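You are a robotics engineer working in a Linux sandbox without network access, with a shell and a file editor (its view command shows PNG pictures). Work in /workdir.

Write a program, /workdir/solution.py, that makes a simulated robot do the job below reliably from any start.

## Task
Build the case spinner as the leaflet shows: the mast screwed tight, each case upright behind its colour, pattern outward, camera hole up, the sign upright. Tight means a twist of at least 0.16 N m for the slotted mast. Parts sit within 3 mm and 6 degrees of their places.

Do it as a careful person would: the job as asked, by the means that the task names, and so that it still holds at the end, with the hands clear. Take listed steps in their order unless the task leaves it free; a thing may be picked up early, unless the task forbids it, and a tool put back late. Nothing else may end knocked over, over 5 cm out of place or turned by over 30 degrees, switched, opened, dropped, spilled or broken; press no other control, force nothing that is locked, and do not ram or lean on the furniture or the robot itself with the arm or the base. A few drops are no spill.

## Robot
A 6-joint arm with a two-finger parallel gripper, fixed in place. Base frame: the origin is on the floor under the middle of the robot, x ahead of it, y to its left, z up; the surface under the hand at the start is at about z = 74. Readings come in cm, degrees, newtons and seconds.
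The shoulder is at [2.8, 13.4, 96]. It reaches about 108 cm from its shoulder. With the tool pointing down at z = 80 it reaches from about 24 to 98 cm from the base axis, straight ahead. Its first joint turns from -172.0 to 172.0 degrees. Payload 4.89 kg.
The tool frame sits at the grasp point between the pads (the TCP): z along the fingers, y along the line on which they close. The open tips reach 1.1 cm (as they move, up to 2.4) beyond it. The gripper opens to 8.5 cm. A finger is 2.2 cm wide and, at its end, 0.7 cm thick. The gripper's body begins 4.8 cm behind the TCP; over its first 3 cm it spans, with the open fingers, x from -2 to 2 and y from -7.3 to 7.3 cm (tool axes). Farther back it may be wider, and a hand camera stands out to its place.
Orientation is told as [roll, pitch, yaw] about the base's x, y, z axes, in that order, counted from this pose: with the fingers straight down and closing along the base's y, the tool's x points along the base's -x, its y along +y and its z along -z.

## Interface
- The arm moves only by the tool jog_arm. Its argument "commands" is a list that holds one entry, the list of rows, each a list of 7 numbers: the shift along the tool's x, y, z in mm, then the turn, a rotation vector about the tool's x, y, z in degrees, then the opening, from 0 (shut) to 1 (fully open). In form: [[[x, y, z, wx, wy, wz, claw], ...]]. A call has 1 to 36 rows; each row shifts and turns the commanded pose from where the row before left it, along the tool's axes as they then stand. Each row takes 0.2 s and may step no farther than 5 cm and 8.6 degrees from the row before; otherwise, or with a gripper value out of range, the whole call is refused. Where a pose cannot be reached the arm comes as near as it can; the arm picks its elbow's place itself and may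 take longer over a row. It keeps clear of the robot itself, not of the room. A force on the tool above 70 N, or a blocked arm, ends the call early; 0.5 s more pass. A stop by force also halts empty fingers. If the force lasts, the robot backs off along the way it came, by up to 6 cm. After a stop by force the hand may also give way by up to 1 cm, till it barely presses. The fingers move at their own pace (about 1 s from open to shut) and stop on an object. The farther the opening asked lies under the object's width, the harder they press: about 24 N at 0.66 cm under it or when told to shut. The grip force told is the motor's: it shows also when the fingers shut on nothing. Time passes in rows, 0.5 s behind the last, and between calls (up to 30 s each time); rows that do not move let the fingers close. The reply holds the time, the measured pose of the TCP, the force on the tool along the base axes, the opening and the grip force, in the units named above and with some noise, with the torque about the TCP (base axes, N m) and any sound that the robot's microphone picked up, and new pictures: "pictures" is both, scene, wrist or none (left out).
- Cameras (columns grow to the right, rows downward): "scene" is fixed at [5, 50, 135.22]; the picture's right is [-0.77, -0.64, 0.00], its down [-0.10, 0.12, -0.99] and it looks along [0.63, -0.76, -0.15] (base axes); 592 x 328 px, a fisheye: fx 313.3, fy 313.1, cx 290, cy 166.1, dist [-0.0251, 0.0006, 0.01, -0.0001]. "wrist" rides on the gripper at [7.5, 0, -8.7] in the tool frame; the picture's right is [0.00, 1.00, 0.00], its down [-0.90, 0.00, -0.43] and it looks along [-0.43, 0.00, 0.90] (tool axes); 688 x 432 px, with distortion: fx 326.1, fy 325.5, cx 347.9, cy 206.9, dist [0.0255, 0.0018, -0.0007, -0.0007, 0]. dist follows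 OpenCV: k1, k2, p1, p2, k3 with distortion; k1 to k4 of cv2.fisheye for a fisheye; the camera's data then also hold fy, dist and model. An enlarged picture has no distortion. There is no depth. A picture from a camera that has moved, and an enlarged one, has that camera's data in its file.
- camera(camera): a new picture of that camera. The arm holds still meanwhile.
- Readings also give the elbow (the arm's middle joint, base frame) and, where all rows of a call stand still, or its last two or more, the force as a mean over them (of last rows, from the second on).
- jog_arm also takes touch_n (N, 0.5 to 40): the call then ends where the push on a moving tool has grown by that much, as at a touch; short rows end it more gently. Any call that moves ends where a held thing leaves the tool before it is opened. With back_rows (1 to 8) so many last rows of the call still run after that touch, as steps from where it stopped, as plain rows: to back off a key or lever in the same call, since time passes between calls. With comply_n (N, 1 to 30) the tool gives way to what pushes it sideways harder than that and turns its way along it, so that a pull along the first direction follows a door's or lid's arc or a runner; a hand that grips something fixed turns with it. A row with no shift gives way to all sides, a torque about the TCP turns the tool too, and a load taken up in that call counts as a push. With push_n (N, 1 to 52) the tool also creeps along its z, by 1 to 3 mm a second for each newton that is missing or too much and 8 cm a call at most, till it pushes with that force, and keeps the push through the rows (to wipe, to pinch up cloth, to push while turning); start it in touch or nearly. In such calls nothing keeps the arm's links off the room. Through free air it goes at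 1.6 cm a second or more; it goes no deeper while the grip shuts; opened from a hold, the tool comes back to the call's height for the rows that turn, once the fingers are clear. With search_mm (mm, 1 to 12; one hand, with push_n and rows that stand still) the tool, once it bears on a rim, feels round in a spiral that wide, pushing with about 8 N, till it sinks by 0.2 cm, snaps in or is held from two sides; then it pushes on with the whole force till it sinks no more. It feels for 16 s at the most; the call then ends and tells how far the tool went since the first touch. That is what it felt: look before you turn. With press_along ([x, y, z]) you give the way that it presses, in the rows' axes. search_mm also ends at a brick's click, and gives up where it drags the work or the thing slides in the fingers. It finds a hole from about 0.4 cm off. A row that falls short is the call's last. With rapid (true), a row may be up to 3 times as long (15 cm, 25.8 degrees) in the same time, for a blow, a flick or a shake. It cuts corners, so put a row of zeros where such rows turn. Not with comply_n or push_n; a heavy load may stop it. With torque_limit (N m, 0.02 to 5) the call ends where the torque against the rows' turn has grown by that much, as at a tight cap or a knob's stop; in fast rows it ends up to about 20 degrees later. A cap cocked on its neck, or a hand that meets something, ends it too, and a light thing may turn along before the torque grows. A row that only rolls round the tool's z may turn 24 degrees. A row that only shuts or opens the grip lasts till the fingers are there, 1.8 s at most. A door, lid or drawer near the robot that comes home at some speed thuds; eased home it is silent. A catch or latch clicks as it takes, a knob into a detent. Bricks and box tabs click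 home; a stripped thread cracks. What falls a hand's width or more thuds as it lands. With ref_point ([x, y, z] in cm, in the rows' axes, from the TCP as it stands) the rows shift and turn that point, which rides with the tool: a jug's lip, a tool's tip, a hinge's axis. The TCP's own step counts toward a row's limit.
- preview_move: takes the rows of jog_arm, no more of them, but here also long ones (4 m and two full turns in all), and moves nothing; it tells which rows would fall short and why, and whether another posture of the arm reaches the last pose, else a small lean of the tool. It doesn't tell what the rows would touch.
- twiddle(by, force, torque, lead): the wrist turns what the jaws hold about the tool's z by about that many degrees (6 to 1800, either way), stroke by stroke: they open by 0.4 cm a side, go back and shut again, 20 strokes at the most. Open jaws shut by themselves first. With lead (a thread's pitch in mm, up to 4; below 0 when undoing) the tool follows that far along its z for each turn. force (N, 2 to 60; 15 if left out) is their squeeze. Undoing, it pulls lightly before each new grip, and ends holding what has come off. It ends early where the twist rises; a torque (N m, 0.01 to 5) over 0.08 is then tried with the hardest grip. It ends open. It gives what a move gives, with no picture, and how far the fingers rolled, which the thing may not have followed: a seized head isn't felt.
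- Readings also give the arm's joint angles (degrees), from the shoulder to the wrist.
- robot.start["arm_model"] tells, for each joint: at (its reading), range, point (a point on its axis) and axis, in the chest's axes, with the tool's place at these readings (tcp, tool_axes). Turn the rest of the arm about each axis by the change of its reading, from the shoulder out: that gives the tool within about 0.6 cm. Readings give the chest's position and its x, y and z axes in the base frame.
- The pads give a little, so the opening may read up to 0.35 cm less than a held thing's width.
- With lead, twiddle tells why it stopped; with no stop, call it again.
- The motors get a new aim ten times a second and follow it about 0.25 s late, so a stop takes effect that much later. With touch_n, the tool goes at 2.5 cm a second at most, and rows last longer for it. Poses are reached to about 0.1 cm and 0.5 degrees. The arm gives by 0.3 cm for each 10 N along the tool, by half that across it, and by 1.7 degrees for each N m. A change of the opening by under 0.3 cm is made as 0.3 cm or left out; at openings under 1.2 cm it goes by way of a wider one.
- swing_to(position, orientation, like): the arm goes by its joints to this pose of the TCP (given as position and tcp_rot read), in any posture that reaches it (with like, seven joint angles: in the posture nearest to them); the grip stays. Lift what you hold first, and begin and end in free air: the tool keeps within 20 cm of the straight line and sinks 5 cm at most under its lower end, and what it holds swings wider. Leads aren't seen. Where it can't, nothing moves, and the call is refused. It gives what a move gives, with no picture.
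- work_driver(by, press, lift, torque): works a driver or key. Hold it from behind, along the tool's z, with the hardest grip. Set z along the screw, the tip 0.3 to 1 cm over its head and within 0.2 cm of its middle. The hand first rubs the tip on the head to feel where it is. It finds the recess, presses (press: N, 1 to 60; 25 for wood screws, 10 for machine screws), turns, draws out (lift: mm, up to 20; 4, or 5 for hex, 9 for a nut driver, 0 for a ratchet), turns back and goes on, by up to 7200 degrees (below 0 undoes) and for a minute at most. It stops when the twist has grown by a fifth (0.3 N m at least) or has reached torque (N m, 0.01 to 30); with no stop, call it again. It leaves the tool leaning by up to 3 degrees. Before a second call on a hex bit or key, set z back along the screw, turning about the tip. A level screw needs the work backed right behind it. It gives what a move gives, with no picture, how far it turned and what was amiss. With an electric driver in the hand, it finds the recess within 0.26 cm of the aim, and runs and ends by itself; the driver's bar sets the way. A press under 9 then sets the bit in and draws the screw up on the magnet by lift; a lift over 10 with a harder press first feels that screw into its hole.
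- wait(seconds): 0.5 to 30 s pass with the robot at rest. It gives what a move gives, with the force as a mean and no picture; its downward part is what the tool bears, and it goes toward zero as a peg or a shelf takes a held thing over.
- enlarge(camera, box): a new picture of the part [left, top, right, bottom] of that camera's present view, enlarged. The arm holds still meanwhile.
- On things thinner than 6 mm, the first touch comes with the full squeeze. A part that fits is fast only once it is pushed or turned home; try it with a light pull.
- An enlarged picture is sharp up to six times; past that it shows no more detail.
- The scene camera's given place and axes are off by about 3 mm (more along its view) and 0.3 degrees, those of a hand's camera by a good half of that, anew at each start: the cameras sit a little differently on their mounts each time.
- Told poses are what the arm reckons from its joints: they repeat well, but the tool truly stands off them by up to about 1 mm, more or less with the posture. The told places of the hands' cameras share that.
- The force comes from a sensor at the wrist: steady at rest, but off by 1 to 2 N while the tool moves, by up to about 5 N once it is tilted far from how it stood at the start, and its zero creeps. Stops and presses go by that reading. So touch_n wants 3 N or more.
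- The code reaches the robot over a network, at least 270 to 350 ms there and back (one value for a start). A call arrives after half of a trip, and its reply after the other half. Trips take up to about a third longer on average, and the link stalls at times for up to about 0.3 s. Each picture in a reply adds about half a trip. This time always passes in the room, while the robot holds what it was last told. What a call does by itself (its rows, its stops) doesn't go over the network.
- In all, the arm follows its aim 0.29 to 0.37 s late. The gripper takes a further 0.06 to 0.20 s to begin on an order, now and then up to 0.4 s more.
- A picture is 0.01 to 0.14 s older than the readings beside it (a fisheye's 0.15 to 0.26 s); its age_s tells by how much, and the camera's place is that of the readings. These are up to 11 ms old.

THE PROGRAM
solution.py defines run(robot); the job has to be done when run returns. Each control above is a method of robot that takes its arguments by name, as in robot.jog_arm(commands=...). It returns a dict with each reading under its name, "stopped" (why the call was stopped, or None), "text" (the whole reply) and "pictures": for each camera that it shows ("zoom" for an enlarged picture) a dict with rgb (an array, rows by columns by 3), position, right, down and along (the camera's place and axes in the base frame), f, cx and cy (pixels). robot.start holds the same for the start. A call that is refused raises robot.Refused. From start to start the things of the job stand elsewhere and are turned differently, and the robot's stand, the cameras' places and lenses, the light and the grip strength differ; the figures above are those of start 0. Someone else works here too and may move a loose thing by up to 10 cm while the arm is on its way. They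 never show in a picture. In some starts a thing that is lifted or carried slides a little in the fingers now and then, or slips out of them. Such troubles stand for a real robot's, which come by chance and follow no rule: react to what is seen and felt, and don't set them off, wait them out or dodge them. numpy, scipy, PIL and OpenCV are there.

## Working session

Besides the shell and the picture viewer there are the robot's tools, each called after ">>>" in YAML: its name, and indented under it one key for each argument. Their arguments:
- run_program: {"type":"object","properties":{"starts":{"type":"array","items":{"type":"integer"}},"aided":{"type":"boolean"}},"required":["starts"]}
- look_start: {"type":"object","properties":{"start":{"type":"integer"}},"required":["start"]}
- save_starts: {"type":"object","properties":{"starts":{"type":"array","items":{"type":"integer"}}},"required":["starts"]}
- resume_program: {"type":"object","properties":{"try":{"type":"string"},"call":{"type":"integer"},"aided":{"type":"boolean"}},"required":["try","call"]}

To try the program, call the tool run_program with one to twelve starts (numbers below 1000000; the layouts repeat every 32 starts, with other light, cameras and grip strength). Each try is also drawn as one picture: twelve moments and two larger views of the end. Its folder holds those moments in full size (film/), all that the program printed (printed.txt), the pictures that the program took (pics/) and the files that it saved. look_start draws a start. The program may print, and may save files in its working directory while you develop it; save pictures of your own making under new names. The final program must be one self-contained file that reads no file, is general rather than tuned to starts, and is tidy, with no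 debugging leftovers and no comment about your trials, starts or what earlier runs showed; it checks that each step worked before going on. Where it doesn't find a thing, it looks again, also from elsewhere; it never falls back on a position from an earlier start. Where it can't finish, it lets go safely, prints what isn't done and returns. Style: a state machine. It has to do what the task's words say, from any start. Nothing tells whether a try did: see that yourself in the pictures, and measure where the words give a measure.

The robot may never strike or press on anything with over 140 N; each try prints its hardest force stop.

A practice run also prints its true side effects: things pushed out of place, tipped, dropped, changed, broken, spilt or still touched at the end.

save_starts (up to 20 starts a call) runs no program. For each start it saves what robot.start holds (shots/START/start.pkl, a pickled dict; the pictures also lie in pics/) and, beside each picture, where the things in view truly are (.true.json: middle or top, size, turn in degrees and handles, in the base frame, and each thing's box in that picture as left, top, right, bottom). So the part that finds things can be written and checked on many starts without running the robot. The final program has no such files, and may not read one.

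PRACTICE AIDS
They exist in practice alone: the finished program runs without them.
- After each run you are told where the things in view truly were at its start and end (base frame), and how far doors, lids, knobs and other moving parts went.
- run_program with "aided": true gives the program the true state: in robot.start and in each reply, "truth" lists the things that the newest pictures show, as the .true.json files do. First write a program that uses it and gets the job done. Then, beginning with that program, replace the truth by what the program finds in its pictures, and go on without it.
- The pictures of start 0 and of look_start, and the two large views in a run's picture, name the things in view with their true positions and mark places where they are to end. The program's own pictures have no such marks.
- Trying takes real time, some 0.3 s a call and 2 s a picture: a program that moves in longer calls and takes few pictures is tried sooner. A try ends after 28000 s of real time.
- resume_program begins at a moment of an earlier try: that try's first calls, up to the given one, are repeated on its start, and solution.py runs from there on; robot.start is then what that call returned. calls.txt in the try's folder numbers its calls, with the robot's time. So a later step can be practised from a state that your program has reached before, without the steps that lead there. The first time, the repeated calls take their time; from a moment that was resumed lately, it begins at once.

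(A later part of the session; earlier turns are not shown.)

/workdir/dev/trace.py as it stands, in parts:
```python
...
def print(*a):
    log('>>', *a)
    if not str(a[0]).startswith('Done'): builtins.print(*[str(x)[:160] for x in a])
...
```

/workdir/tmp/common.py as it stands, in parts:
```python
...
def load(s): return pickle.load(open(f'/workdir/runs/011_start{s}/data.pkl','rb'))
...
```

```bash
cd /workdir; cat tmp/q1.py; cat tmp/lg.sh; cat tmp/w4.py; ls shots | head -50; cat shots/24/pics/*wrist*.true.json 2>/dev/null | head -30
```

```text
exec(open('/workdir/tmp/rv.py').read().split("if __name__")[0])
def use(run):
    Rb.start=snaps(run)[0]['start']; st=pickle.load(open('/workdir/shots/0/start.pkl','rb')); Rb.start['pictures']=st['pictures']
def stuck(run):
    """call of the first 'no way' choose"""
    c=None; out=[]
    for l in open(f'/workdir/runs/{run}/log.txt'):
        if l.startswith('CHOOSE'): c=int(l.split('call=')[1].split()[0])
        if 'no way' in l: out.append(c)
    return out
def show(items,cols=3,scale=0.66):
    ims=[]
    for run,c in items:
        use(run); job,v=at(run,c); T=[t for t in job.world.things if not t.is_lost]
        im=draw(v,T,T,sc=1); cv2.putText(im,f'{run[-3:]}:{c}',(5,25),0,0.9,(0,255,255),2); ims.append(cv2.resize(im,None,fx=scale,fy=scale,interpolation=cv2.INTER_AREA))
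    sheet(ims,cols)
def chain(job,step,thing):
    import time
    for i in range(5):
        t0=time.time()
        p=next(iter(job.planner.plans(thing,step.seats(),step.rise)),None); fin=p is not None
        p=p or job.planner.detour(thing,step.seats(),step.rise)
        if not p: print('NONE'); return
        K=job.arm.kinematics
        print('final' if fin else 'detour', f'c={p.cost:.1f}', thing.rest, K.attitude(thing.as_taken@p.grasp.tool).round(), '->', Thing(thing.kind,p.goal).rest, p.goal[:3,3].round(), K.attitude(p.goal@p.grasp.tool).round(), 'tcp',p.grasp.tool[:3,3].round(1),p.grasp.width,round(p.grasp.opening,1), f'{time.time()-t0:.1f}s')
        if fin: return
        thing.pose=p.goal
STUCK=[('028_start%d'%n,k) for n,k in ((192,0),(199,0),(201,0),(202,0),(210,0),(212,0),(195,0),(195,2))]
def stuck_job(run,k):
    use(run); job,s=job_at(run,stuck(run)[k],'choose')
    if any(t.is_lost for t in job.world.things) or True:
        S=[s for s in snaps(run) if s['tag']=='choose' and s['call']==stuck(run)[k]]; job=Job(Rb()); restore(job,S[0])
        for s in S:
            if not any(t[3] for t in s['things']): restore(job,s); break
    step=job.due()[0]; step=[s for s in job.due() if job.world.loose(s.kind)][0]
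    return job,step,job.world.loose(step.kind)[0]
def why(job,thing,n=4):
    P=job.planner; others=P.obstacles(thing); rows=[]
    for g in GRASPS[thing.kind]:
        tool=thing.as_taken@g.tool
        if P.strain(tool[None],[LIFT*UP,-APPROACH*tool[None][:,:3,2]])[0]==math.inf: continue
        itself=Thing(CASE_SHELL if thing.kind.rack is CASE_RACK else thing.kind, thing.as_taken)
        a=P.clearances([shift(z=r)@tool for r in (0,2,LIFT)],g.width,others).min(1)
        b=P.clearances([tool@shift(z=-d) for d in (0,1.2,2.5,4,6,8,10)],g.opening,others+[itself]).min(1)
        gaps=np.minimum(np.r_[a,9],b); i=gaps.argmin()
        rows.append((gaps[i].round(2),(['table']+[o.kind.name for o in others]+['self'])[i],round(g.width,1),g.tool[:3,3].round(1).tolist(),job.arm.kinematics.attitude(tool).round().tolist()))
    print('  reachable',len(rows))
    for r in sorted(rows,key=lambda r:-r[0])[:n]: print('   ',*r)
def cut(run,c,point,things=(),half=110):
    job,v=at(run,c); im=draw(v,list(things),[t for t in job.world.things if not t.is_lost],sc=1); h,w=im.shape[:2]
    p=(np.array([w,h])-v.project(np.array(point,float))).astype(int)
    return np.pad(im,((500,500),(500,500),(0,0)))[p[1]+500-half:p[1]+500+half,p[0]+500-half:p[0]+500+half]
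def looks_after(run,c): return [s['call'] for s in snaps(run) if s['tag']=='look' and s['call']>c]
def drop_call(run,name,k=0):
    l=open(f'/workdir/runs/{run}/log.txt').readlines(); i=[j for j,x in enumerate(l) if f'{name} slipped' in x][k]
    return int([x for x in l[i:] if x.startswith('SEARCH')][0].split('call=')[1].split()[0])
#!/bin/sh
# lg.sh RUN FROM TO : compact log
sed -n "${2:-1},${3:-200}p" /workdir/runs/$1*/log.txt | sed -E 's/ +/ /g; s/\[ /[/g; s/ \]/]/g; s/([^0-9])0\./\1./g; s/ cpu=[0-9]+//; s/jog_arm t=[0-9]+ //' | sed -E "s/,? ?'hardest press[^']*'//" | grep -vE '^ *\[[0-9]+\] \[\]$' | grep -v "^CHOOSE\|^REACH\|^CARRY\|^RELEASE\|^CHECK\|^START\|times; it has" | cut -c1-${4:-190}
exec(open('/workdir/tmp/q1.py').read())
def again(run,name,kind,sl):
    use(run); C=looks_after(run,drop_call(run,name))[sl]; job,_=at(run,C[0]); V=[at(run,c)[1] for c in C]; W=job.world
    for t in W.things:
        if t.kind is kind: t.is_lost=True
    t0=time.time(); W.search_table([kind],V); t=(W.every(kind) or [None])[0]
    print(run,C,t and (t.middle.round(1),t.pose[2,:3].round(2),t.rest,round(W.fit(t,V,SEATED).support,2)),round(time.time()-t0),flush=True)
    return job,t
if __name__=='__main__':
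  for sl in (np.s_[5:8],np.s_[8:15]):
    job,t=again('035_start404','mast',MAST,sl)
    if t: chain(job,job.steps[4],t)
  for sl in (np.s_[:2],np.s_[2:5],np.s_[5:12]): job,t=again('035_start400','sign',SIGN,sl)
0
1
10
1044
11
116
12
13
130
137
14
149
15
155
16
17
18
19
2
20
21
22
23
24
25
26
27
28
29
3
30
31
32
33
4
5
52
6
7
8
9
{"time_s": 0.0, "things": [{"name": "wide bearing ring", "centre": [60.5, -2.2, 75.2], "size": [4.8, 4.6, 0.9], "yaw": -95.0, "tilt": 0, "foot_top_z": [74.8, 75.7], "box": [306, 133, 344, 171]}, {"name": "small collar", "centre": [71.0, 15.0, 75.2], "size": [3.0, 2.9, 0.9], "yaw": -90.0, "tilt": 0, "foot_top_z": [74.8, 75.7], "box": [436, 213, 459, 234]}, {"name": "case holder", "centre": [55.7, -23.8, 77.0], "size": [9.3, 1.9, 6.0], "yaw": 108.0, "tilt": 0, "foot_top_z": [74.0, 80.0], "box": [79, 90, 189, 137]}, {"name": "orange flower case", "centre": [85.8, 21.5, 82.3], "size": [8.6, 14.9, 1.2], "yaw": -90.0, "tilt": 92, "foot_top_z": [74.8, 89.7], "box": [449, 302, 514, 388]}, {"name": "case holder", "centre": [91.8, -40.4, 77.0], "size": [9.3, 1.9, 6.0], "yaw": -157.0, "tilt": 0, "foot_top_z": [74.0, 80.0], "box": [54, 305, 110, 358]}, {"name": "green star case", "centre": [85.8, -30.5, 82.3], "size": [8.6, 14.9, 1.2], "yaw": -90.0, "tilt": 92, "foot_top_z": [74.8, 89.7], "box": [74, 310, 151, 360]}, {"name": "case holder", "centre": [60.5, -35.1, 77.8], "size": [9.3, 1.9, 6.0], "yaw": 108.0, "tilt": 0, "foot_top_z": [74.8, 80.8], "box": [-16, 131, 105, 176]}, {"name": "blue dragon case", "centre": [85.8, 33.5, 82.3], "size": [8.6, 14.9, 1.2], "yaw": -90.0, "tilt": 92, "foot_top_z": [74.8, 89.7], "box": [544, 310, 634, 364]}, {"name": "case holder", "centre": [70.7, -26.5, 77.8], "size": [9.3, 1.9, 6.0], "yaw": 114.0, "tilt": 0, "foot_top_z":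 [74.8, 80.8], "box": [97, 203, 188, 250]}, {"name": "pink dotted case", "centre": [85.8, -18.5, 82.3], "size": [8.6, 14.9, 1.2], "yaw": -90.0, "tilt": 92, "foot_top_z": [74.8, 89.7], "box": [181, 302, 255, 388]}, {"name": "spinner disc", "centre": [63.0, 32.1, 76.1], "size": [19.0, 19.0, 2.6], "yaw": 68.0, "tilt": 0, "foot_top_z": [74.8, 77.4], "box": [510, 92, 668, 233]}, {"name": "shop sign", "centre": [78.0, -26.5, 77.8], "size": [11.0, 0.4, 6.0], "yaw": -90.0, "tilt": 0, "foot_top_z": [74.8, 80.8], "box": [106, 261, 199, 289]}, {"name": "slotted mast", "centre": [78.0, -12.5, 82.7], "size": [3.2, 3.2, 15.8], "yaw": -90.0, "tilt": 0, "foot_top_z": [74.8, 90.6], "box": [213, 255, 269, 357]}, {"name": "spinner foot", "centre": [74.5, 1.5, 78.4], "size": [15.2, 15.2, 7.1], "yaw": -90.0, "tilt": 0, "foot_top_z": [74.8, 81.9], "box": [301, 196, 405, 287]}, {"name": "spinner work mat", "centre": [74.5, 1.5, 75.6], "size": [80.0, 31.0, 3.2], "yaw": -90.0, "tilt": 0, "foot_top_z": [74.0, 77.2], "box": [37, 136, 670, 322]}]}
```

```bash
cd /workdir; for r in 420 422 434 440 423; do echo == $r; grep -h -i "trouble\|not done\|built" runs/036_start$r/printed.txt | cut -c1-150 | uniq -c | head -30; done; ls runs/036_start420
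```

```text
== 420
      1 Trouble in state CARRY: the mast slipped out of the fingers
      2 Trouble in state CARRY: the holder slipped out of the fingers
      1 Trouble in state CARRY: the green case slipped out of the fingers
      1 Trouble in state TAKE: the fingers did not shut on the pink case
      1 Not done: the pink case in its holder, the green case in its holder, the sign in the slot
== 422
      1 Trouble in state CARRY: the holder slipped out of the fingers
      1 Trouble in state CARRY: the green case slipped out of the fingers
      1 Trouble in state CARRY: the pink case slipped out of the fingers
      9 Trouble in state SEARCH: the pink case cannot be found
      1 Not done: the pink case in its holder, the sign in the slot
== 434
      1 Trouble in state CARRY: the holder slipped out of the fingers
      1 Trouble in state CARRY: the blue case slipped out of the fingers
      1 Trouble in state CARRY: the green case slipped out of the fingers
      9 Trouble in state SEARCH: the blue case cannot be found
      1 Not done: the blue case in its holder, the sign in the slot
== 440
      1 Trouble in state CARRY: the mast slipped out of the fingers
      1 Trouble in state SEARCH: the holder cannot be found
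      3 Trouble in state REACH: the holder is not where it was
      1 Trouble in state TAKE: the fingers did not shut on the holder
      1 Trouble in state REACH: the holder is not where it was
      1 Trouble in state CARRY: the holder slipped out of the fingers
      1 Trouble in state CARRY: the pink case slipped out of the fingers
      1 Trouble in state CARRY: the blue case slipped out of the fingers
      1 Trouble in state CARRY: the green case slipped out of the fingers
      1 Trouble in state REACH: the green case is not where it was
      1 Not done: the green case in its holder, the sign in the slot
== 423
      1 Trouble in state CARRY: the orange case slipped out of the fingers
      1 Trouble in state CARRY: the sign slipped out of the fingers
      1 Trouble in state CHECK: the sign in the slot is not as it should be
      1 Trouble in state REACH: the sign is not where it was
      1 Trouble in state TAKE: the fingers did not shut on the sign
      1 Trouble in state REACH: the sign is not where it was
      3 Trouble in state TAKE: the fingers did not shut on the sign
      1 Trouble in state TAKE: the sign slipped out of the fingers
      1 The case spinner is built.
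calls.txt
film
film.png
log.txt
pics
printed.txt
snaps.pkl
solution.py
```

```bash
cd /workdir; cat > tmp/x1.py <<'E'
import json,glob,collections
for s in range(32):
    T={}
    for f in glob.glob(f'/workdir/shots/{s}/pics/*.true.json'):
        for t in json.load(open(f))['things']:
            T[(t['name'],tuple(t['centre']))]=t
    mat=[t for t in T.values() if 'mat' in t['name']]
    if not mat: print(s,'no mat'); continue
    m=mat[0]['centre']
    P=[(round(t['centre'][0]-m[0],1),round(t['centre'][1]-m[1],1),t['name']) for t in T.values()]
    print(s,m[:2],len(P),'maxx',max(P),'minx',min(P),'y',min(p[1] for p in P),max(p[1] for p in P), [p for p in P if 'leaf' in p[2]])
E
python tmp/x1.py; sh tmp/lg.sh 036_start420 1 2000 170 | grep -n "" | sed -n '60,140p'
```

```text
0 [69.5, 16.5] 15 maxx (11.3, 32.0, 'blue dragon case') minx (-16.8, -37.1, 'case holder') y -37.1 32.0 []
1 [69.5, 11.5] 15 maxx (11.3, 32.0, 'blue dragon case') minx (-20.2, -15.1, 'case holder') y -32.0 32.0 []
2 [74.5, 6.5] 15 maxx (11.3, 32.0, 'blue dragon case') minx (-20.0, -15.8, 'case holder') y -39.9 32.0 []
3 [64.5, 11.5] 15 maxx (11.3, 32.0, 'blue dragon case') minx (-19.1, -34.1, 'case holder') y -34.1 32.0 []
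4 [64.5, 16.5] 16 maxx (29.5, 0.0, 'leaflet') minx (-14.4, -4.4, 'wide bearing ring') y -34.7 32.0 [(29.5, 0.0, 'leaflet')]
5 [64.5, 21.5] 15 maxx (11.3, 32.0, 'blue dragon case') minx (-20.1, -9.0, 'case holder') y -37.3 32.0 []
6 [64.5, 1.5] 16 maxx (29.5, 0.0, 'leaflet') minx (-20.0, -24.8, 'case holder') y -39.1 32.0 [(29.5, 0.0, 'leaflet')]
7 no mat
8 [74.5, 11.5] 15 maxx (11.3, 32.0, 'blue dragon case') minx (-14.8, -28.8, 'case holder') y -34.9 32.0 []
9 [79.5, 11.5] 15 maxx (11.3, 32.0, 'blue dragon case') minx (-18.8, -27.9, 'case holder') y -34.5 32.0 []
10 [74.5, 6.5] 15 maxx (11.3, 32.0, 'blue dragon case') minx (-19.9, 3.9, 'case holder') y -32.0 32.0 []
11 [59.5, 6.5] 16 maxx (33.8, -0.4, 'leaflet') minx (-13.4, 0.5, 'wide bearing ring') y -38.9 32.0 [(33.8, -0.4, 'leaflet')]
12 no mat
13 [64.5, 16.5] 16 maxx (29.5, 0.0, 'leaflet') minx (-18.0, -3.7, 'case holder') y -37.0 32.0 [(29.5, 0.0, 'leaflet')]
14 [64.5, 11.5] 15 maxx (14.1, 2.7, 'wide bearing ring') minx (-15.2, -33.7, 'case holder') y -44.1 32.0 []
15 no mat
16 no mat
17 [69.5, 1.5] 16 maxx (29.5, 0.0, 'leaflet') minx (-15.1, 4.3, 'case holder') y -36.4 32.0 [(29.5, 0.0, 'leaflet')]
18 no mat
19 no mat
20 [79.5, 16.5] 14 maxx (11.3, 32.0, 'blue dragon case') minx (-14.4, -37.4, 'case holder') y -37.4 32.0 []
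21 no mat
22 [64.5, 21.5] 15 maxx (11.3, 32.0, 'blue dragon case') minx (-18.6, -30.5, 'case holder') y -32.6 32.0 []
23 [69.5, 1.5] 15 maxx (12.9, -38.6, 'case holder') minx (-15.2, -18.5, 'case holder') y -38.6 32.0 []
24 [74.5, 1.5] 15 maxx (17.3, -41.9, 'case holder') minx (-18.8, -25.3, 'case holder') y -41.9 32.0 []
25 [79.5, 11.5] 15 maxx (11.3, 32.0, 'blue dragon case') minx (-15.4, -9.7, 'case holder') y -38.5 32.0 []
26 no mat
27 [64.5, 16.5] 15 maxx (11.3, 32.0, 'blue dragon case') minx (-19.5, -10.6, 'case holder') y -34.9 32.0 []
28 [74.5, 16.5] 15 maxx (11.3, 32.0, 'blue dragon case') minx (-20.1, -1.3, 'case holder') y -32.0 32.0 []
29 no mat
30 [59.5, 11.5] 15 maxx (13.2, -39.0, 'case holder') minx (-13.4, -1.9, 'wide bearing ring') y -45.8 32.0 []
31 no mat
60: width 3.2
61: INJECTED DROP mast [66.45 8.1 94.23]
62: [109] ['heard: thud']
63:>> Trouble in state CARRY: the mast slipped out of the fingers
64:RECOVER call=110 t=274
65:SEARCH call=111 t=276
66: missing [] cam [.06 .08 -.04] [-.19 .01 -.11]
67:REVIEW call=118 t=291
68: fit[124] spinner ON_THE_POST s=.76 n=1073 d=[.01 .08 .] r=[-. . .4] err [-.1 .1 -.04] dyaw -.3 tilt .1/0
69: fit[124] pink case SEATED GONE? s=.12 n=95 d=[.01 .48 .08] r=[2.7 -.4 .2] err [-4.45 .17 1.29] dyaw -.1 tilt 4.6/51
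70:SEARCH call=124 t=303
71: missing [] cam [.06 .08 -.04] [-.19 .01 -.11]
72: plan DETOUR mast cost=3.6 from [70.26 -.5 76.18] lying att=[32.48 4.62 -81.78] to att=[27.5 -47.63 30.] tcp=[-1.63 . 8.14] w=1.6 open=3.6
73: fit[135] mast SEATED s=.91 n=184 d=[-.07 -.02 -.] r=[-.1 .4 .] err [.06 .21 -.01] tilt 88.2/88
74: at pick: err [.06 .21 -.03] tilt 87.8/88
75:TAKE call=135 t=329
76: [137] p=[70.25, -.66, 77.75] F=[1.2, -.7, .8] w=3.67 
77: fit[138] mast AT_HAND s=.86 n=145 d=[-.01 -.08 -.18] r=[-.4 . .] err [.01 .38 -.02] tilt 87.8/88
78: width 1.6
79:LOWER call=141 t=350
80: grip[142] w=1.6 firm .73 d=[-.13 .01 -.01] r=[.1 -. -.2] | slid .73 d=[-. . -.24] r=[.2 -1.4 -.1] | true [-.12 -.14 -.1] tilt 0
81: grip[144] w=1.6 firm .79 d=[-.13 . -.01] r=[.1 -.1 -.2] | slid .78 d=[-.04 .01 -.21] r=[.2 -1. -.1] | true [-.13 -.13 -.1] tilt 0
82: [146] p=[63.08, 35.7, 82.74] F=[-.3, -1.0, 3.4] w=1.6 stopped in row 17: TOUCH 
83: height -.16 off=[-.06 -.04]
84: plan the mast on the post cost=1.1 from [64.43 36.7 82.68] upright att=[. -. 15.] to att=[-.02 .09 15.] tcp=[. . 14.91] w=3.2 open=5.6
85: fit[154] mast SEATED s=.69 n=90 d=[-.01 -.02 -.08] r=[-. .1 .] err [-.09 .09 -.11] tilt .1/0
86: at pick: err [-.1 .1 -.04] tilt .0/0
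87:TAKE call=154 t=375
88: [157] p=[64.38, 36.49, 89.6] F=[.4, .9, .4] w=5.63 
89: fit[158] mast AT_HAND s=.82 n=174 d=[. -.02 -.01] r=[. . .] err [-.09 .09 -.05] tilt .0/0
90: width 3.17
91:LOWER call=161 t=393
92: grip[162] w=3.17 firm .87 d=[-.06 -. -.01] r=[. .1 .] | slid .87 d=[-.06 -. -.01] r=[. .1 .] | true [-.1 -.08 -.1] tilt 0
93: fit[162] spinner ON_THE_POST s=.75 n=404 d=[-.03 -.01 -.] r=[. . .1] err [-.13 .08 -.04] dyaw -.2 tilt .1/0
94: grip[164] w=3.17 firm .88 d=[-.06 -. -.01] r=[. .1 .] | slid .89 d=[-.07 -. -.] r=[. .2 .] | true [-.1 -.11 -.11] tilt 0
95: fit[164] spinner ON_THE_POST s=.72 n=421 d=[.01 -.01 -.] r=[. . -.] err [-.12 .07 -.04] dyaw -.3 tilt .1/0
96: [166] p=[64.45, 16.51, 95.74] F=[3.0, -2.2, .5] w=3.17 stopped in row 17: TOUCH 
97: height .42 off=[-.01 -.05]
98:TIGHTEN call=166 t=402
99: [167] twiddle t=470 p=[64.43, 16.5, 95.49] F=[.3, .1, .3] w=4.75 
100: [168] twiddle t=518 p=[64.44, 16.51, 95.44] F=[.4, .7, -.7] w=4.75 the twist at the wrist rose to the torque asked for 
101: fit[176] spinner ON_THE_POST s=.89 n=498 d=[-.01 .01 -.] r=[. . -.] err [-.13 .08 -.04] dyaw -.3 tilt .1/0
102: fit[176] mast SEATED SITS s=.89 n=185 d=[-.03 -.04 -.01] r=[. -.1 .] err [-.12 .13 -.05] tilt .1/0
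103: slot 50.1 true -130.0
104:>> Done: the mast on the post
105: plan the holder behind pink cost=1.1 from [60.3 -4.78 77.75] upright att=[-7.39 -13.05 -29.61] to att=[.16 -14.91 .7] tcp=[3.35 . 3.4] w=1.89 open=3.9
106: fit[181] holder SEATED s=.82 n=133 d=[.03 . .09] r=[. .7 -.] err [-.15 .16 .06] dyaw -.4 tilt .7/0
107: at pick: err [-.09 .13 -.03] dyaw -.4 tilt .0/0
108:TAKE call=181 t=545
109: [184] p=[57.47, -3.2, 78.07] F=[-.7, .4, .2] w=3.96 
110: fit[185] holder AT_HAND s=.92 n=129 d=[-.03 .02 .] r=[. . -.] err [-.07 .1 -.03] dyaw -.5 tilt .0/0
111: width 1.87
112: INJECTED DROP holder [62.55 10.95 104.23]
113: [189] ['heard: thud']
114:>> Trouble in state CARRY: the holder slipped out of the fingers
115:RECOVER call=190 t=568
116:SEARCH call=191 t=569
117: fit[196] spinner ON_THE_POST s=.62 n=564 d=[.03 .03 -.] r=[. . .4] err [-.09 .1 -.04] dyaw .1 tilt .1/0
118: fit[196] spinner ON_THE_POST s=.62 n=563 d=[.02 .03 -.] r=[. . 4.] err [-.1 .1 -.04] dyaw .1 tilt .0/0
119: fit[196] holder SEATED SITS s=.05 n=225 d=[.01 -.26 -.22] r=[.2 -.1 .3] err [7.54 -3.37 1.85] dyaw -104.6 tilt .2/90
120: fit[202] spinner ON_THE_POST s=.57 n=1444 d=[.01 -. -.] r=[. . .1] err [-.08 .1 -.04] dyaw .2 tilt .1/0
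121: fit[202] spinner ON_THE_POST s=.57 n=1444 d=[.01 -. -.] r=[-. . 4.1] err [-.08 .1 -.04] dyaw .1 tilt .0/0
122: fit[202] holder SEATED SITS s=.07 n=513 d=[-. -.29 -.17] r=[-1.4 .2 .2] err [7.55 -3.32 1.89] dyaw -104.7 tilt 1.4/90
123: fit[202] holder GUESSED SITS s=.04 n=535 d=[.16 -.17 .19] r=[-.6 2. -3.4] err [7.82 -3.24 2.25] dyaw -108.3 tilt 2.2/90
124: fit[202] holder GUESSED SITS s=.05 n=545 d=[-.04 -.03 .21] r=[-3. 5.4 -4.7] err [7.79 -2.98 3.25] dyaw -109.7 tilt 6.3/90
125: fit[202] holder GUESSED SITS s=.05 n=553 d=[.19 -.45 .] r=[-5.9 -2.5 -8.5] err [7.63 -3.23 4.54] dyaw -113.2 tilt 6.4/90
126: fit[202] holder GUESSED SITS s=.07 n=563 d=[.08 -.38 -.26] r=[-3.4 -1.4 2.5] err [7.55 -3.31 6.3] dyaw -102.3 tilt 3.7/90
127: missing [] cam [.06 .08 -.04] [-.19 .01 -.11]
128:REVIEW call=208 t=603
129: fit[214] spinner ON_THE_POST s=.68 n=802 d=[.01 .01 .] r=[-. -. -.1] err [-.07 .11 -.04] dyaw .1 tilt .1/0
130: plan the holder behind blue cost=1.4 from [53.42 4.75 77.74] upright att=[-5.87 -13.8 -23.09] to att=[14.98 .38 91.1] tcp=[-3.95 . 3.4] w=1.89 open=3.9
131: fit[218] holder SEATED s=.72 n=130 d=[-.03 -.01 .02] r=[.1 -. -.2] err [-.12 .14 -.] dyaw -.2 tilt .1/0
132: at pick: err [-.09 .14 -.03] dyaw -.0 tilt .0/0
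133:TAKE call=218 t=629
134: [221] p=[49.85, 6.22, 78.03] F=[.6, -.5, .7] w=3.92 
135: fit[222] holder AT_HAND s=.90 n=129 d=[.02 -.04 .01] r=[. -.1 -.2] err [-.08 .1 -.02] dyaw -.2 tilt .1/0
136: width 1.87
137:LOWER call=226 t=656
138: grip[227] w=1.87 firm .92 d=[.01 -. .] r=[.2 -.1 -.1] | slid .92 d=[-.03 -. .15] r=[.1 -.8 -.] | true [.12 -.04 -.01] tilt 1
139: fit[227] spinner ON_THE_POST s=.80 n=242 d=[.01 -.04 .] r=[-. -. .1] err [-.06 .07 -.04] dyaw .3 tilt .1/0
140: grip[229] w=1.87 firm .92 d=[.01 -. .] r=[.2 -.1 -.1] | slid .92 d=[-.05 -.01 .22] r=[-. -1.2 -.] | true [.13 -.04 -.04] tilt 0
```

```bash
cd /workdir; sh tmp/lg.sh 036_start420 1 5000 200 > tmp/o1.txt; wc -l tmp/o1.txt; grep -n "plan \|>>" tmp/o1.txt | sed -n '20,60p' | cut -c1-200; tail -14 tmp/o1.txt
```

```text
544 tmp/o1.txt
197:>> Done: the holder behind pink
198: plan DETOUR holder cost=2.5 from [60.42 46.7 75.74] on its front att=[27.5 -47.63 30.] to att=[-17.5 30.31 30.] tcp=[3.58 2.01 3.] w=6.0 open=8.0
210: plan the holder behind orange cost=3.4 from [56.43 36.7 79.45] on its left end att=[-51.96 -30. 120.] to att=[29.98 .51 90.79] tcp=[3.25 .8 6.37] w=.3 open=2.3
218:>> Trouble in state CARRY: the holder slipped out of the fingers
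232: plan the holder behind orange cost=3.8 from [58.47 16.85 80.7] upright att=[-20.42 .12 -92.87] to att=[-15.02 -.13 -89.16] tcp=[-2.65 .8 6.35] w=.3 open=1.5
248:>> Done: the holder behind orange
249: plan the green case in its holder cost=.5 from [75.74 -15.38 82.21] upright att=[-.02 -2.14 -89.84] to att=[-.02 .09 .59] tcp=[-3.25 . 14.61] w=1.14 open=3.1
257:>> Trouble in state CARRY: the green case slipped out of the fingers
263: plan the blue case in its holder cost=.8 from [75.72 48.66 82.22] upright att=[-.02 -2.04 89.72] to att=[-.02 .09 -89.45] tcp=[3.25 . 14.61] w=1.14 open=3.1
283:>> Done: the blue case in its holder
284: plan the orange case in its holder cost=1.6 from [75.73 36.65 82.22] upright att=[-.01 -1.76 90.11] to att=[-.02 .09 90.47] tcp=[3.25 . 14.61] w=1.14 open=3.1
301:>> Done: the orange case in its holder
302: plan DETOUR pink case cost=5.3 from [80.25 -3.38 80.97] upright att=[-. -20. -.] to att=[-. -20. -.] tcp=[6.25 -.77 7.1] w=.0 open=.0
311: plan DETOUR pink case cost=6.3 from [80.21 -3.12 81.14] upright att=[-. -20. -.] to att=[-. -20. -.] tcp=[6.29 -.54 6.8] w=.0 open=.0
320: plan DETOUR pink case cost=7.3 from [80.11 -3.03 81.19] upright att=[. -20. -.] to att=[. -20. -.] tcp=[6.32 -.45 6.67] w=.0 open=.0
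329: plan DETOUR pink case cost=6.4 from [80.04 -2.95 81.23] upright att=[-. . -90.] to att=[-. . -90.] tcp=[6.29 1.55 5.34] w=.0 open=.0
338: plan DETOUR pink case cost=7.2 from [79.98 -2.8 81.37] upright att=[. . -90.] to att=[. . -90.] tcp=[6.29 1.69 5.04] w=.0 open=.0
347: plan DETOUR pink case cost=4.5 from [79.94 -2.62 81.45] upright att=[-3.93 -54.26 -175.54] to att=[-. . 30.] tcp=[. -1.48 7.45] w=8.4 open=9.2
354:>> Trouble in state TAKE: the fingers did not shut on the pink case
358: plan DETOUR pink case cost=5.3 from [80.02 -2.67 81.53] upright att=[-3.95 -54.27 -175.49] to att=[-. . 30.] tcp=[. -1.48 8.45] w=8.4 open=9.2
360: plan DETOUR pink case cost=8.7 from [79.94 -3.34 80.57] upright att=[. -20. -.] to att=[. -20. .] tcp=[6.26 -1.07 7.32] w=.0 open=.0
362: plan DETOUR pink case cost=8.9 from [80.49 -3.38 80.9] upright att=[. -20. -.] to att=[. -20. -.] tcp=[6.26 -.78 7.06] w=.0 open=.0
371: plan DETOUR pink case cost=8.7 from [80.43 -3.12 81.05] upright att=[-. -40. -.] to att=[-. -40. -.] tcp=[-6.42 -.03 5.25] w=.0 open=.0
380: plan DETOUR pink case cost=9.5 from [80.33 -3.48 80.95] upright att=[-. -20. -.] to att=[-. -20. -.] tcp=[-6.28 -.66 7.01] w=.0 open=.0
389: plan DETOUR pink case cost=9.6 from [80.24 -3.56 81.04] upright att=[-. -20. -.] to att=[-. -20. -.] tcp=[6.34 -.86 7.22] w=.0 open=.0
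398: plan DETOUR pink case cost=10.0 from [80.14 -3.1 81.15] upright att=[-. -20. -.] to att=[-. -20. -.] tcp=[6.29 -1.96 5.67] w=.0 open=.0
407: plan DETOUR pink case cost=9.9 from [80.1 -3.01 81.19] upright att=[-. -20. 90.] to att=[-. -20. 90.] tcp=[-6.61 1.54 4.16] w=.0 open=.0
416: plan DETOUR pink case cost=10.5 from [80.07 -3.5 81.03] upright att=[-. -20. -.] to att=[-. -20. -.] tcp=[-6.28 -.65 6.95] w=.0 open=.0
425: plan DETOUR pink case cost=10.7 from [80.06 -3.58 81.09] upright att=[. -20. -.] to att=[. -20. -.] tcp=[6.25 -2.29 6.14] w=.0 open=.0
434: plan DETOUR pink case cost=11.1 from [80.09 -3.16 81.12] upright att=[-. -40. -.] to att=[-. -40. -.] tcp=[-6.37 -.11 5.13] w=.0 open=.0
443: plan DETOUR pink case cost=11.4 from [80.07 -3.5 81.03] upright att=[-. -20. -.] to att=[-. -20. -.] tcp=[6.31 -.83 7.19] w=.0 open=.0
452: plan DETOUR pink case cost=11.6 from [80.06 -3.11 81.17] upright att=[-. -20. -.] to att=[-. -20. -.] tcp=[-6.35 -.74 7.14] w=.0 open=.0
461: plan DETOUR pink case cost=12.2 from [80.08 -3.53 81.08] upright att=[-. -20. -.] to att=[-. -20. -.] tcp=[6.26 -2.23 6.11] w=.0 open=.0
470: plan DETOUR pink case cost=12.5 from [80.09 -3.16 81.09] upright att=[. -40. -.] to att=[. -40. -.] tcp=[-6.36 -.12 5.14] w=.0 open=.0
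479: plan DETOUR pink case cost=12.9 from [80.07 -3.5 81.06] upright att=[. -20. -.] to att=[. -20. -.] tcp=[6.31 -.81 7.16] w=.0 open=.0
488: plan DETOUR pink case cost=12.9 from [80.05 -3.1 81.18] upright att=[-. -40. -.] to att=[-. -40. -.] tcp=[-6.36 -1.26 6.65] w=.0 open=.0
497: plan DETOUR pink case cost=13.6 from [80.07 -3.54 81.1] upright att=[. -20. -.] to att=[. -20. -.] tcp=[6.26 -2.24 6.1] w=.0 open=.0
506: plan DETOUR pink case cost=13.8 from [80.18 -3.2 81.08] upright att=[. -20. -.] to att=[. -20. .] tcp=[-6.32 -.74 7.14] w=.0 open=.0
515: plan DETOUR pink case cost=14.2 from [80.08 -3.55 81.07] upright att=[-. -20. -.] to att=[-. -20. -.] tcp=[6.33 -.82 7.19] w=.0 open=.0
524: plan DETOUR pink case cost=14.1 from [80.06 -3.13 81.14] upright att=[-. -40. -.] to att=[-. -40. -.] tcp=[-6.4 -.13 5.14] w=.0 open=.0
533: plan DETOUR pink case cost=15.1 from [80.07 -3.51 81.07] upright att=[. -20. .] to att=[. -20. -.] tcp=[6.25 -2.25 6.06] w=.0 open=.0
REVIEW call=1146 t=2918
 fit[1152] spinner ON_THE_POST s=.82 n=1358 d=[-.02 . .] r=[. -. -.] err [-.06 .15 1.86] dyaw .4 tilt .1/0
 plan DETOUR pink case cost=15.1 from [80.07 -3.51 81.07] upright att=[. -20. .] to att=[. -20. -.] tcp=[6.25 -2.25 6.06] w=.0 open=.0
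 fit[1160] pink case SEATED s=.77 n=139 d=[.01 .03 -.04] r=[.2 -.1 .2] err [-.31 .11 -.4] dyaw .0 tilt 37.3/53
PUSH call=1160 t=2955
 [1163] p=[77.49, -9.81, 81.12] F=[.3, .4, 1.4] w=.0 
 [1164] p=[77.54, -8.52, 81.34] F=[-1.0, -3.1, 3.9] w=.0 stopped in row 10: TOUCH 
SEARCH call=1166 t=2971
 missing [] cam [.06 .08 -.04] [-.19 .01 -.11]
REVIEW call=1173 t=2985
 fit[1179] spinner ON_THE_POST s=.80 n=1405 d=[.02 -.01 .] r=[. . .] err [-.04 .14 1.86] dyaw .4 tilt .1/0
GIVE_UP call=1179 t=3000
>> Not done: the pink case in its holder, the green case in its holder, the sign in the slot
END t=3005 setbacks=5
```

View /workdir/runs/036_start420/film.png

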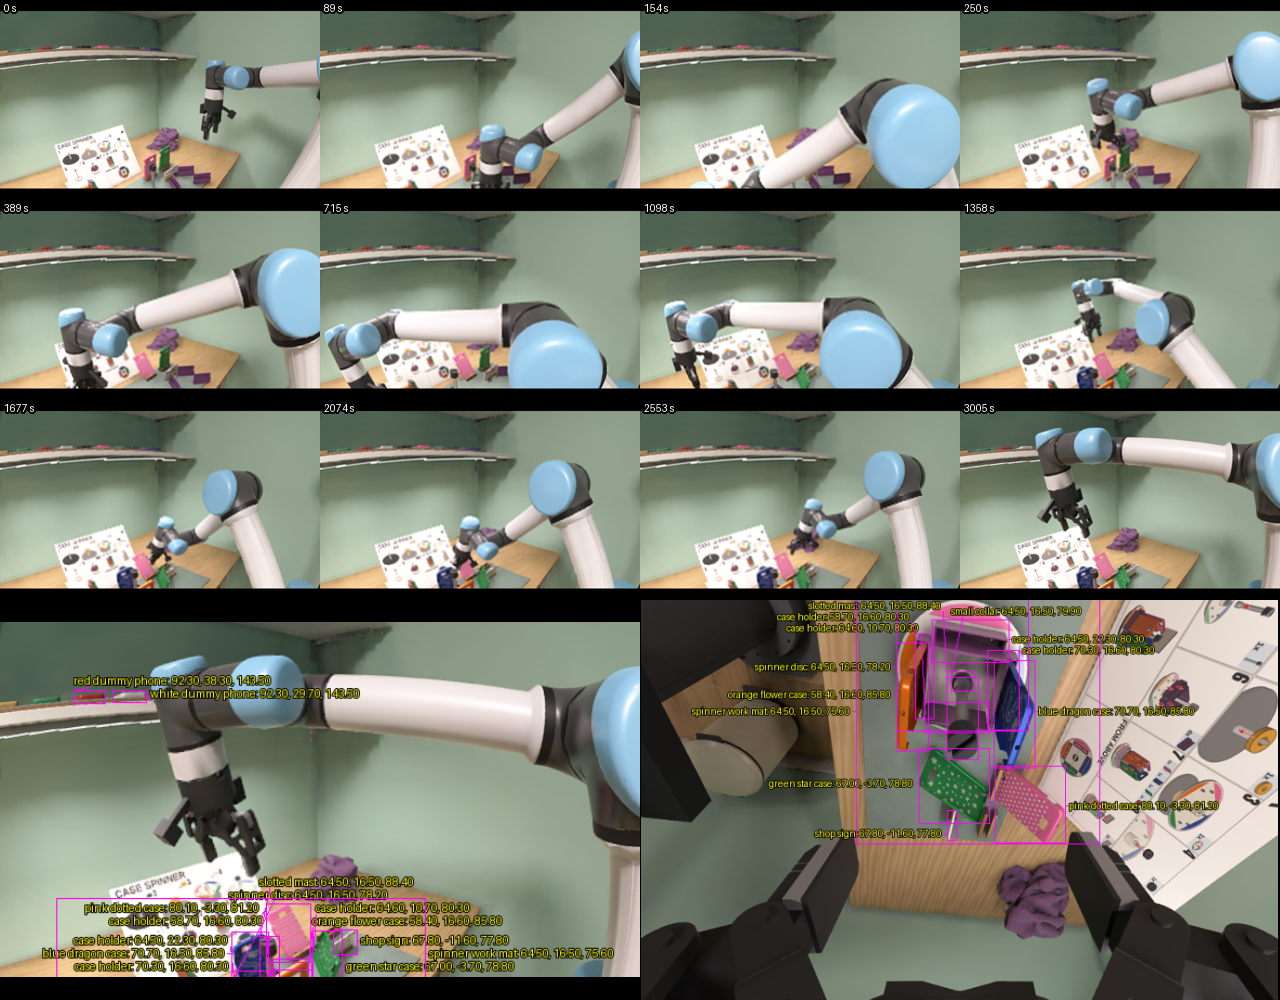

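```bash
cd /workdir; diff tmp/src_031/50_world.py src/50_world.py; diff tmp/src_031/70_job.py src/70_job.py; cat src/20_parts.py
```

```text
128c128,129
<         fits = [self.settle(guess, views, thing) for guess in (thing.flips() if thing.kind.props else [thing])]
---
>         guesses = thing.flips() if thing.kind is HOLDER or thing.kind.rack else [thing]
>         fits = [self.settle(guess, views, thing) for guess in guesses]
138c139
<         """Adds the things of a kind that are missing and that the views show over an area."""
---
>         """Adds the things of a kind that are missing and that the views show over an area, short of the leaflet."""
142c143
<         fits = []
---
>         fits, leaflet = [], min((mat.middle[0] + 17 for mat in self.every(MAT)), default=math.inf)
146c147
<             fits = [fit for fit in fits if kind is not SIGN or cover(fit.thing, kind.body, views) > 0.3]
---
>             fits = [fit for fit in fits if fit.thing.middle[0] < leaflet and (kind is not SIGN or cover(fit.thing, kind.body, views) > 0.3)]
169c170
<                 self.search(kind, views, middle - (27, 56), middle + (19.5, 56), least)
---
>                 self.search(kind, views, middle - (27, 56), middle + (16.5, 56), least)
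97a98
>         self.strays = set()     # kinds of parts that had to be searched for, and may face any way since
196a198,205
>     def holds_part(self):
>         """Tells whether the part is in the hand; one that is as wide as the open hand may have come along in it unasked."""
>         if self.plan.grasp.clings and not self.is_carrying:
>             self.arm.set_opening(0.0)
>             self.is_carrying = self.arm.width > 0.5 * FULL_OPENING
>             self.check_grip()
>         return self.is_carrying
> 
304a314
>         world.things, self.camera.error = [], np.eye(4)
312,314c322,325
<         world.search_table([FOOT, DISC], wide, least=0.3)
<         for thing in map(world.the, (MAT, FOOT, DISC)):
<             thing.pose = world.grounded(thing, thing).pose
---
>         for kind in (MAT, FOOT, DISC):
>             world.search_table([kind], wide, least=0.3)
>             thing = world.the(kind)
>             thing.pose = world.fit(world.grounded(thing, thing), wide, LEVEL, thing).pose
357a369
>         self.strays.update(world.missing())
380c392,395
<         views = self.look_from([(thing.middle, yaw - math.copysign(70, yaw), 28, 28)])
---
>         is_racked = thing.kind.rack and thing.rest == 'upright' and thing.kind not in self.strays
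>         faces = (-1, 1) if thing.kind.rack and not is_racked and abs(thing.pose[2, 1]) < 0.7 else ()
>         views = self.look_from([(thing.middle, heading(side * thing.pose[:3, 1]), 50, 27) for side in faces]
>                                + [(thing.middle, yaw - math.copysign(70, yaw), 28, 28)])
385d399
<         is_racked = thing.kind.rack and thing.rest == 'upright'
405c419
<         if self.arm.feel(shift(*way + PUSH_GAP * unit(way)) @ tool, force=8, stride=0.5):
---
>         if self.arm.feel(shift(*way + PUSH_GAP * unit(way)) @ tool, force=20, stride=0.3):
419c433
<         if self.arm.feel(tool, force=6):
---
>         if self.arm.feel(tool, force=6) and gap(self.arm.tool, tool)[0] > 0.25:
514a529,530
>         if self.holds_part():
>             raise Trouble(f'the {self.plan.thing.kind.name} does not leave the fingers')
551,553c567
<         """Backs the hand away; a part that it still holds is set down."""
<         if self.steps[0].part is None:
<             return State.SURVEY
---
>         """Backs the hand away; a part that it still holds is set down. While nothing is built, all is looked at anew."""
561c575
<         if self.is_carrying:
---
>         if self.plan and self.holds_part():
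562a577
>             thing.is_lost = False
566c581
<         return State.CHOOSE
---
>         return State.CHOOSE if self.steps[1].part else State.SURVEY


# --------------------------------------------------------------------------
# The parts. Each has its origin under its middle and z up as it is built in.
# --------------------------------------------------------------------------

TABLE_TOP = 74.0
MAT_THICKNESS = 0.8
COLOURS = ('blue', 'pink', 'orange', 'green')   # round the disc, counter-clockwise from its x axis
FOOT_TOP, SHOULDER, STUD_TOP = 1.2, 5.7, 7.1
RING_HEIGHT, DISC_PLATE, DISC_HEIGHT = 0.9, 0.4, 2.6
PEG_CIRCLE, PEG_HEIGHT = 5.8, 0.95
HOLDER_FLOOR, HOLDER_FRONT, HOLDER_HEIGHT = 0.9, 3.3, 6.0
CASE_HALF, CASE_HEIGHT, CASE_WALL = 4.25, 14.9, 0.2
MAST_HEIGHT, MAST_HEAD, SLOT_DEPTH = 15.8, 2.8, 1.7
THREAD_PITCH, THREAD_LENGTH = 1.25, 0.5
SIGN_HEIGHT = 6.0
CAMERA_HOLE = np.mgrid[0.9:1.6:4j, -0.5:-0.5:1j, 12.5:12.9:3j].reshape(3, -1).T   # the half that lies off a case's middle
SIGN_BAND = np.mgrid[-5:5:25j, 0:0:1j, 5.2:5.6:2j].reshape(3, -1).T                 # the pattern along the sign's top
BOX_RESTS = {'upright': np.eye(4), 'on its back': turn(x=-90), 'on its front': turn(x=90),
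             'on its left end': turn(y=-90), 'on its right end': turn(y=90)}
# The attitudes in which a box may lean on something, the commonest first:
BOX_PROPS = ([turn(x=tilt) @ turn(y=side) for side in (0, 90, 30, -30, 60, -60) for tilt in (25, 45, 67)]
             + [turn(y=side) for side in (22, 45, 67)])


class Kind:
    """The shape of a sort of part, the turn about z that leaves it as it was, and the ways it can rest or be propped up.

    A flat part also has a rack to stand in, and a mark: points that lack its paint and so tell which way round it is.
    """

    def __init__(self, name, solids, period=360, rests=None, props=(), rack=None, mark=None, lying_looks=None):
        self.name, self.solids, self.period, self.rack, self.mark = name, solids, period, rack, mark
        self.lying_looks = lying_looks or solids
        self.corners = np.vstack([solid.points for solid in solids])
        self.centre = (self.corners.max(0) + self.corners.min(0)) / 2
        self.half = self.corners.max(0) - self.centre
        self.radius = np.linalg.norm(self.corners - self.centre, axis=1).max()
        self.body = np.unique(np.vstack([s.lattice(max(0.6, s.radius / 8)) for s in solids if s.is_hard]), axis=0)
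        self.rests = {name: self.grounded(attitude) for name, attitude in (rests or {'upright': np.eye(4)}).items()}
        self.props = [self.grounded(attitude) for attitude in props]

    def looks(self, where):
        """The solids that the camera sees at a pose."""
        return self.solids if abs(where[2, 2]) > 0.7 else self.lying_looks

    def grounded(self, attitude):
        """The pose with this attitude that has the middle over the origin and the lowest point at z = 0."""
        middle = carry(attitude, self.centre)
        return shift(-middle[0], -middle[1], -carry(attitude, self.corners)[:, 2].min()) @ attitude


def disc_solids():
    solids = [lathe([(9.49, 0), (9.49, DISC_PLATE - 0.03)], sides=24),
              lathe([(9.51, DISC_PLATE - 0.03), (9.51, DISC_PLATE - 0.01)], 'white', sides=72, is_hard=False),
              lathe([(1.7, DISC_PLATE), (1.7, DISC_HEIGHT)], sides=16)]
    arc = np.linspace(-1, 1, 17) * math.acos(7.1 / 9.12)
    field = [(9.12 * math.cos(a), 9.12 * math.sin(a), z) for a in arc for z in (DISC_PLATE - 0.01, DISC_PLATE)]
    peg = box((-0.3, 0.3), (-0.3, 0.3), (DISC_PLATE, DISC_PLATE + PEG_HEIGHT)).points
    for side, colour in enumerate(COLOURS):
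        solids.append(Solid(carry(turn(z=90 * side), field), colour, is_hard=False))
        solids += [Solid(carry(turn(z=90 * side) @ shift(PEG_CIRCLE, y), peg)) for y in (-3, 3)]
    return solids


def holder_solids():
    """The tall wall is on the +y side."""
    wall = [(x, y, z) for x in (-4.65, 4.65)
            for y, z in ((0.945, 0), (0.945, HOLDER_HEIGHT), (0.8, HOLDER_HEIGHT), (0.645, HOLDER_HEIGHT - 0.3), (0.645, 0))]
    return [box((-4.65, 4.65), (-0.945, 0.945), (0, HOLDER_FRONT), 'purple'), Solid(wall, 'purple')]


def case_solids(colour):
    """The pattern faces -y and the hollow side +y; the side walls are cut away below the top corners."""
    arc = np.radians([0, 22.5, 45, 67.5, 90])

    def slab(layers, top_end, bottom_end):
        points = []
        for side, (y, inset) in itertools.product((-1, 1), layers):
            x = side * (CASE_HALF - 1.1 + (1.1 - inset) * np.cos(arc))
            rise = (1.1 - inset) * np.sin(arc)
            top = zip(x, CASE_HEIGHT - 1.1 + rise) if top_end is None else [(x[0], top_end[side > 0])]
            bottom = zip(x, 1.1 - rise) if bottom_end is None else [(x[0], bottom_end[side > 0])]
            points += [(a, y, z) for a, z in (*top, *bottom)]
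        return Solid(points, colour)

    back = [(-0.58, 0.45), (-0.5, 0.2), (-0.35, 0.06), (-0.15, 0.0)]
    full = back + [(0.4, 0.0), (0.58, 0.08)]
    return [slab(back, None, None), slab(full, None, (12.4, 11.9)), slab(full, (10.4, 8.9), None)]


def mast_solids():
    """The slot runs along x."""
    neck = MAST_HEIGHT - MAST_HEAD
    return [lathe([(1.6, neck), (1.6, MAST_HEIGHT)], 'black'), lathe([(0.8, 2.4), (0.8, neck)], 'metal', sides=24),
            lathe([(1.1, 0), (1.1, 1.8), (0.8, 2.4)], 'metal', sides=24)]


def mast_gleam():
    """Of a lying mast's polished shaft only the strip that does not mirror the mat stands out."""
    return [mast_solids()[0], lathe([(0.62, 1.8), (0.62, MAST_HEIGHT - MAST_HEAD)], 'gleam', sides=16),
            lathe([(0.85, 0), (0.85, 1.8)], 'gleam', sides=16)]


MAT = Kind('mat', [box((-15.5, 15.5), (-40, 40), (MAT_THICKNESS - 0.05, MAT_THICKNESS), 'mat'),
                   box((-12, 12), (-36, 36), (0, 0.1))], 180)
FOOT = Kind('foot', [lathe([(7.6, 0), (7.6, FOOT_TOP - 0.25), (7.52, FOOT_TOP - 0.08), (7.35, FOOT_TOP)], 'black', sides=72),
                     lathe([(0.8, FOOT_TOP), (0.8, SHOULDER - 0.15), (0.65, SHOULDER)], sides=16),
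                     lathe([(0.4, SHOULDER), (0.4, STUD_TOP)], sides=12)], 0)
RING = Kind('ring', [lathe([(2.4, 0), (2.4, RING_HEIGHT)], 'yellow')], 0)
COLLAR = Kind('collar', [lathe([(1.5, 0), (1.5, RING_HEIGHT)], 'black')], 0)
DISC = Kind('disc', disc_solids())
MAST = Kind('mast', mast_solids(), 0, {'upright': np.eye(4), 'lying': turn(y=87.8)}, [turn(y=tilt) for tilt in (70, 105, 50)],
            lying_looks=mast_gleam())
HOLDER = Kind('holder', holder_solids(), 360, BOX_RESTS, BOX_PROPS)
MAST_PEG = Kind('peg', [lathe([(0.33, 0), (0.33, 1.0)], 'wood', sides=16)], 0)
CASE_RACK = Kind('rack', [box((-4.1, 4.1), y, (0, 2.4)) for y in ((-1.5, -0.7), (0.7, 1.5))])
SIGN_RACK = Kind('rack', [box((-4.1, 4.1), y, (0, 1.4)) for y in ((-1.0, -0.3), (0.3, 1.0))])
CASES = {colour: Kind(colour + ' case', case_solids(colour), 360, BOX_RESTS, BOX_PROPS, CASE_RACK, CAMERA_HOLE)
         for colour in COLOURS}
SIGN = Kind('sign', [box((-5.49, 5.49), (-0.19, 0.19), (0, SIGN_HEIGHT - 0.02), 'paper'),
                     box((-5.5, 5.5), (-0.2, 0.2), (SIGN_HEIGHT - 0.02, SIGN_HEIGHT), 'white', is_hard=False)],
            180, BOX_RESTS, BOX_PROPS, SIGN_RACK, SIGN_BAND)
NEEDED = {FOOT: 1, DISC: 1, **{case: 1 for case in CASES.values()}, HOLDER: 4, MAST: 1, SIGN: 1, RING: 1, COLLAR: 1}


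class Thing:
    """A thing in the room, at the pose where it was last seen."""

    def __init__(self, kind, where):
        self.kind, self.pose = kind, where
        self.base = None        # what it is built in on
        self.is_lost = False    # it is no longer where it was last seen

    @property
    def middle(self):
        return carry(self.pose, self.kind.centre)

    def distance(self, points):
        local = carry(inverse(self.pose), points)
        return np.min([solid.distance(local) for solid in self.kind.solids if solid.is_hard], axis=0)

    @property
    def rest(self):
        """The name of the way of resting that is nearest to its attitude."""
        if self.kind is MAST:
            return 'upright' if self.pose[2, 2] > 0.7 else 'lying'
        return max(self.kind.rests, key=lambda name: self.kind.rests[name][2, :3] @ self.pose[2, :3])

    @property
    def is_on_edge(self):
        """Whether it is a flat part that stands as it would in a rack."""
        return self.kind.rack is not None and abs(self.pose[2, 1]) < 0.7

    @property
    def footing(self):
        """The frame that has its origin under the thing's middle, and z up as it rests."""
        return self.pose @ inverse(self.kind.rests[self.rest])

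    @property
    def as_taken(self):
        """The pose that the fingers go by: a flat part that leans in its rack counts as hanging plumb under its top."""
        if not self.is_on_edge or self.footing[2, 2] < 0.975 or carry(self.pose, self.kind.corners)[:, 2].min() > TABLE_TOP + 1.3:
            return self.pose
        return self.levelled(carry(self.footing, 1.7 * carry(self.kind.rests[self.rest], self.kind.centre))).pose

    def flips(self):
        """The thing as it is, and turned over in each way that makes a difference, unless that stands it on its head."""
        middle, flips = shift(*self.kind.centre), (turn(), turn(x=180), turn(z=180), turn(y=180))
        poses = [self.pose @ middle @ flip @ inverse(middle) for flip in flips[:self.kind.period // 90]]
        return [Thing(self.kind, where) for i, where in enumerate(poses) if i == 0 or where[2, 2] > -0.9]

    def levelled(self, pivot):
        """The same thing, tilted about a point to lie exactly as its way of resting has it."""
        if self.kind is MAST and self.rest == 'lying':
            axis = self.pose[:3, 2]
            now, meant = axis, carry(turn(z=heading(axis)), MAST.rests['lying'][:3, 2])
        else:
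            now, meant = self.pose[:3, :3] @ self.kind.rests[self.rest][2, :3], UP
        tilt = turn(*unit(np.cross(now, meant)) * angle_between(now, meant))
        return Thing(self.kind, shift(*pivot) @ tilt @ shift(*-pivot) @ self.pose)
```

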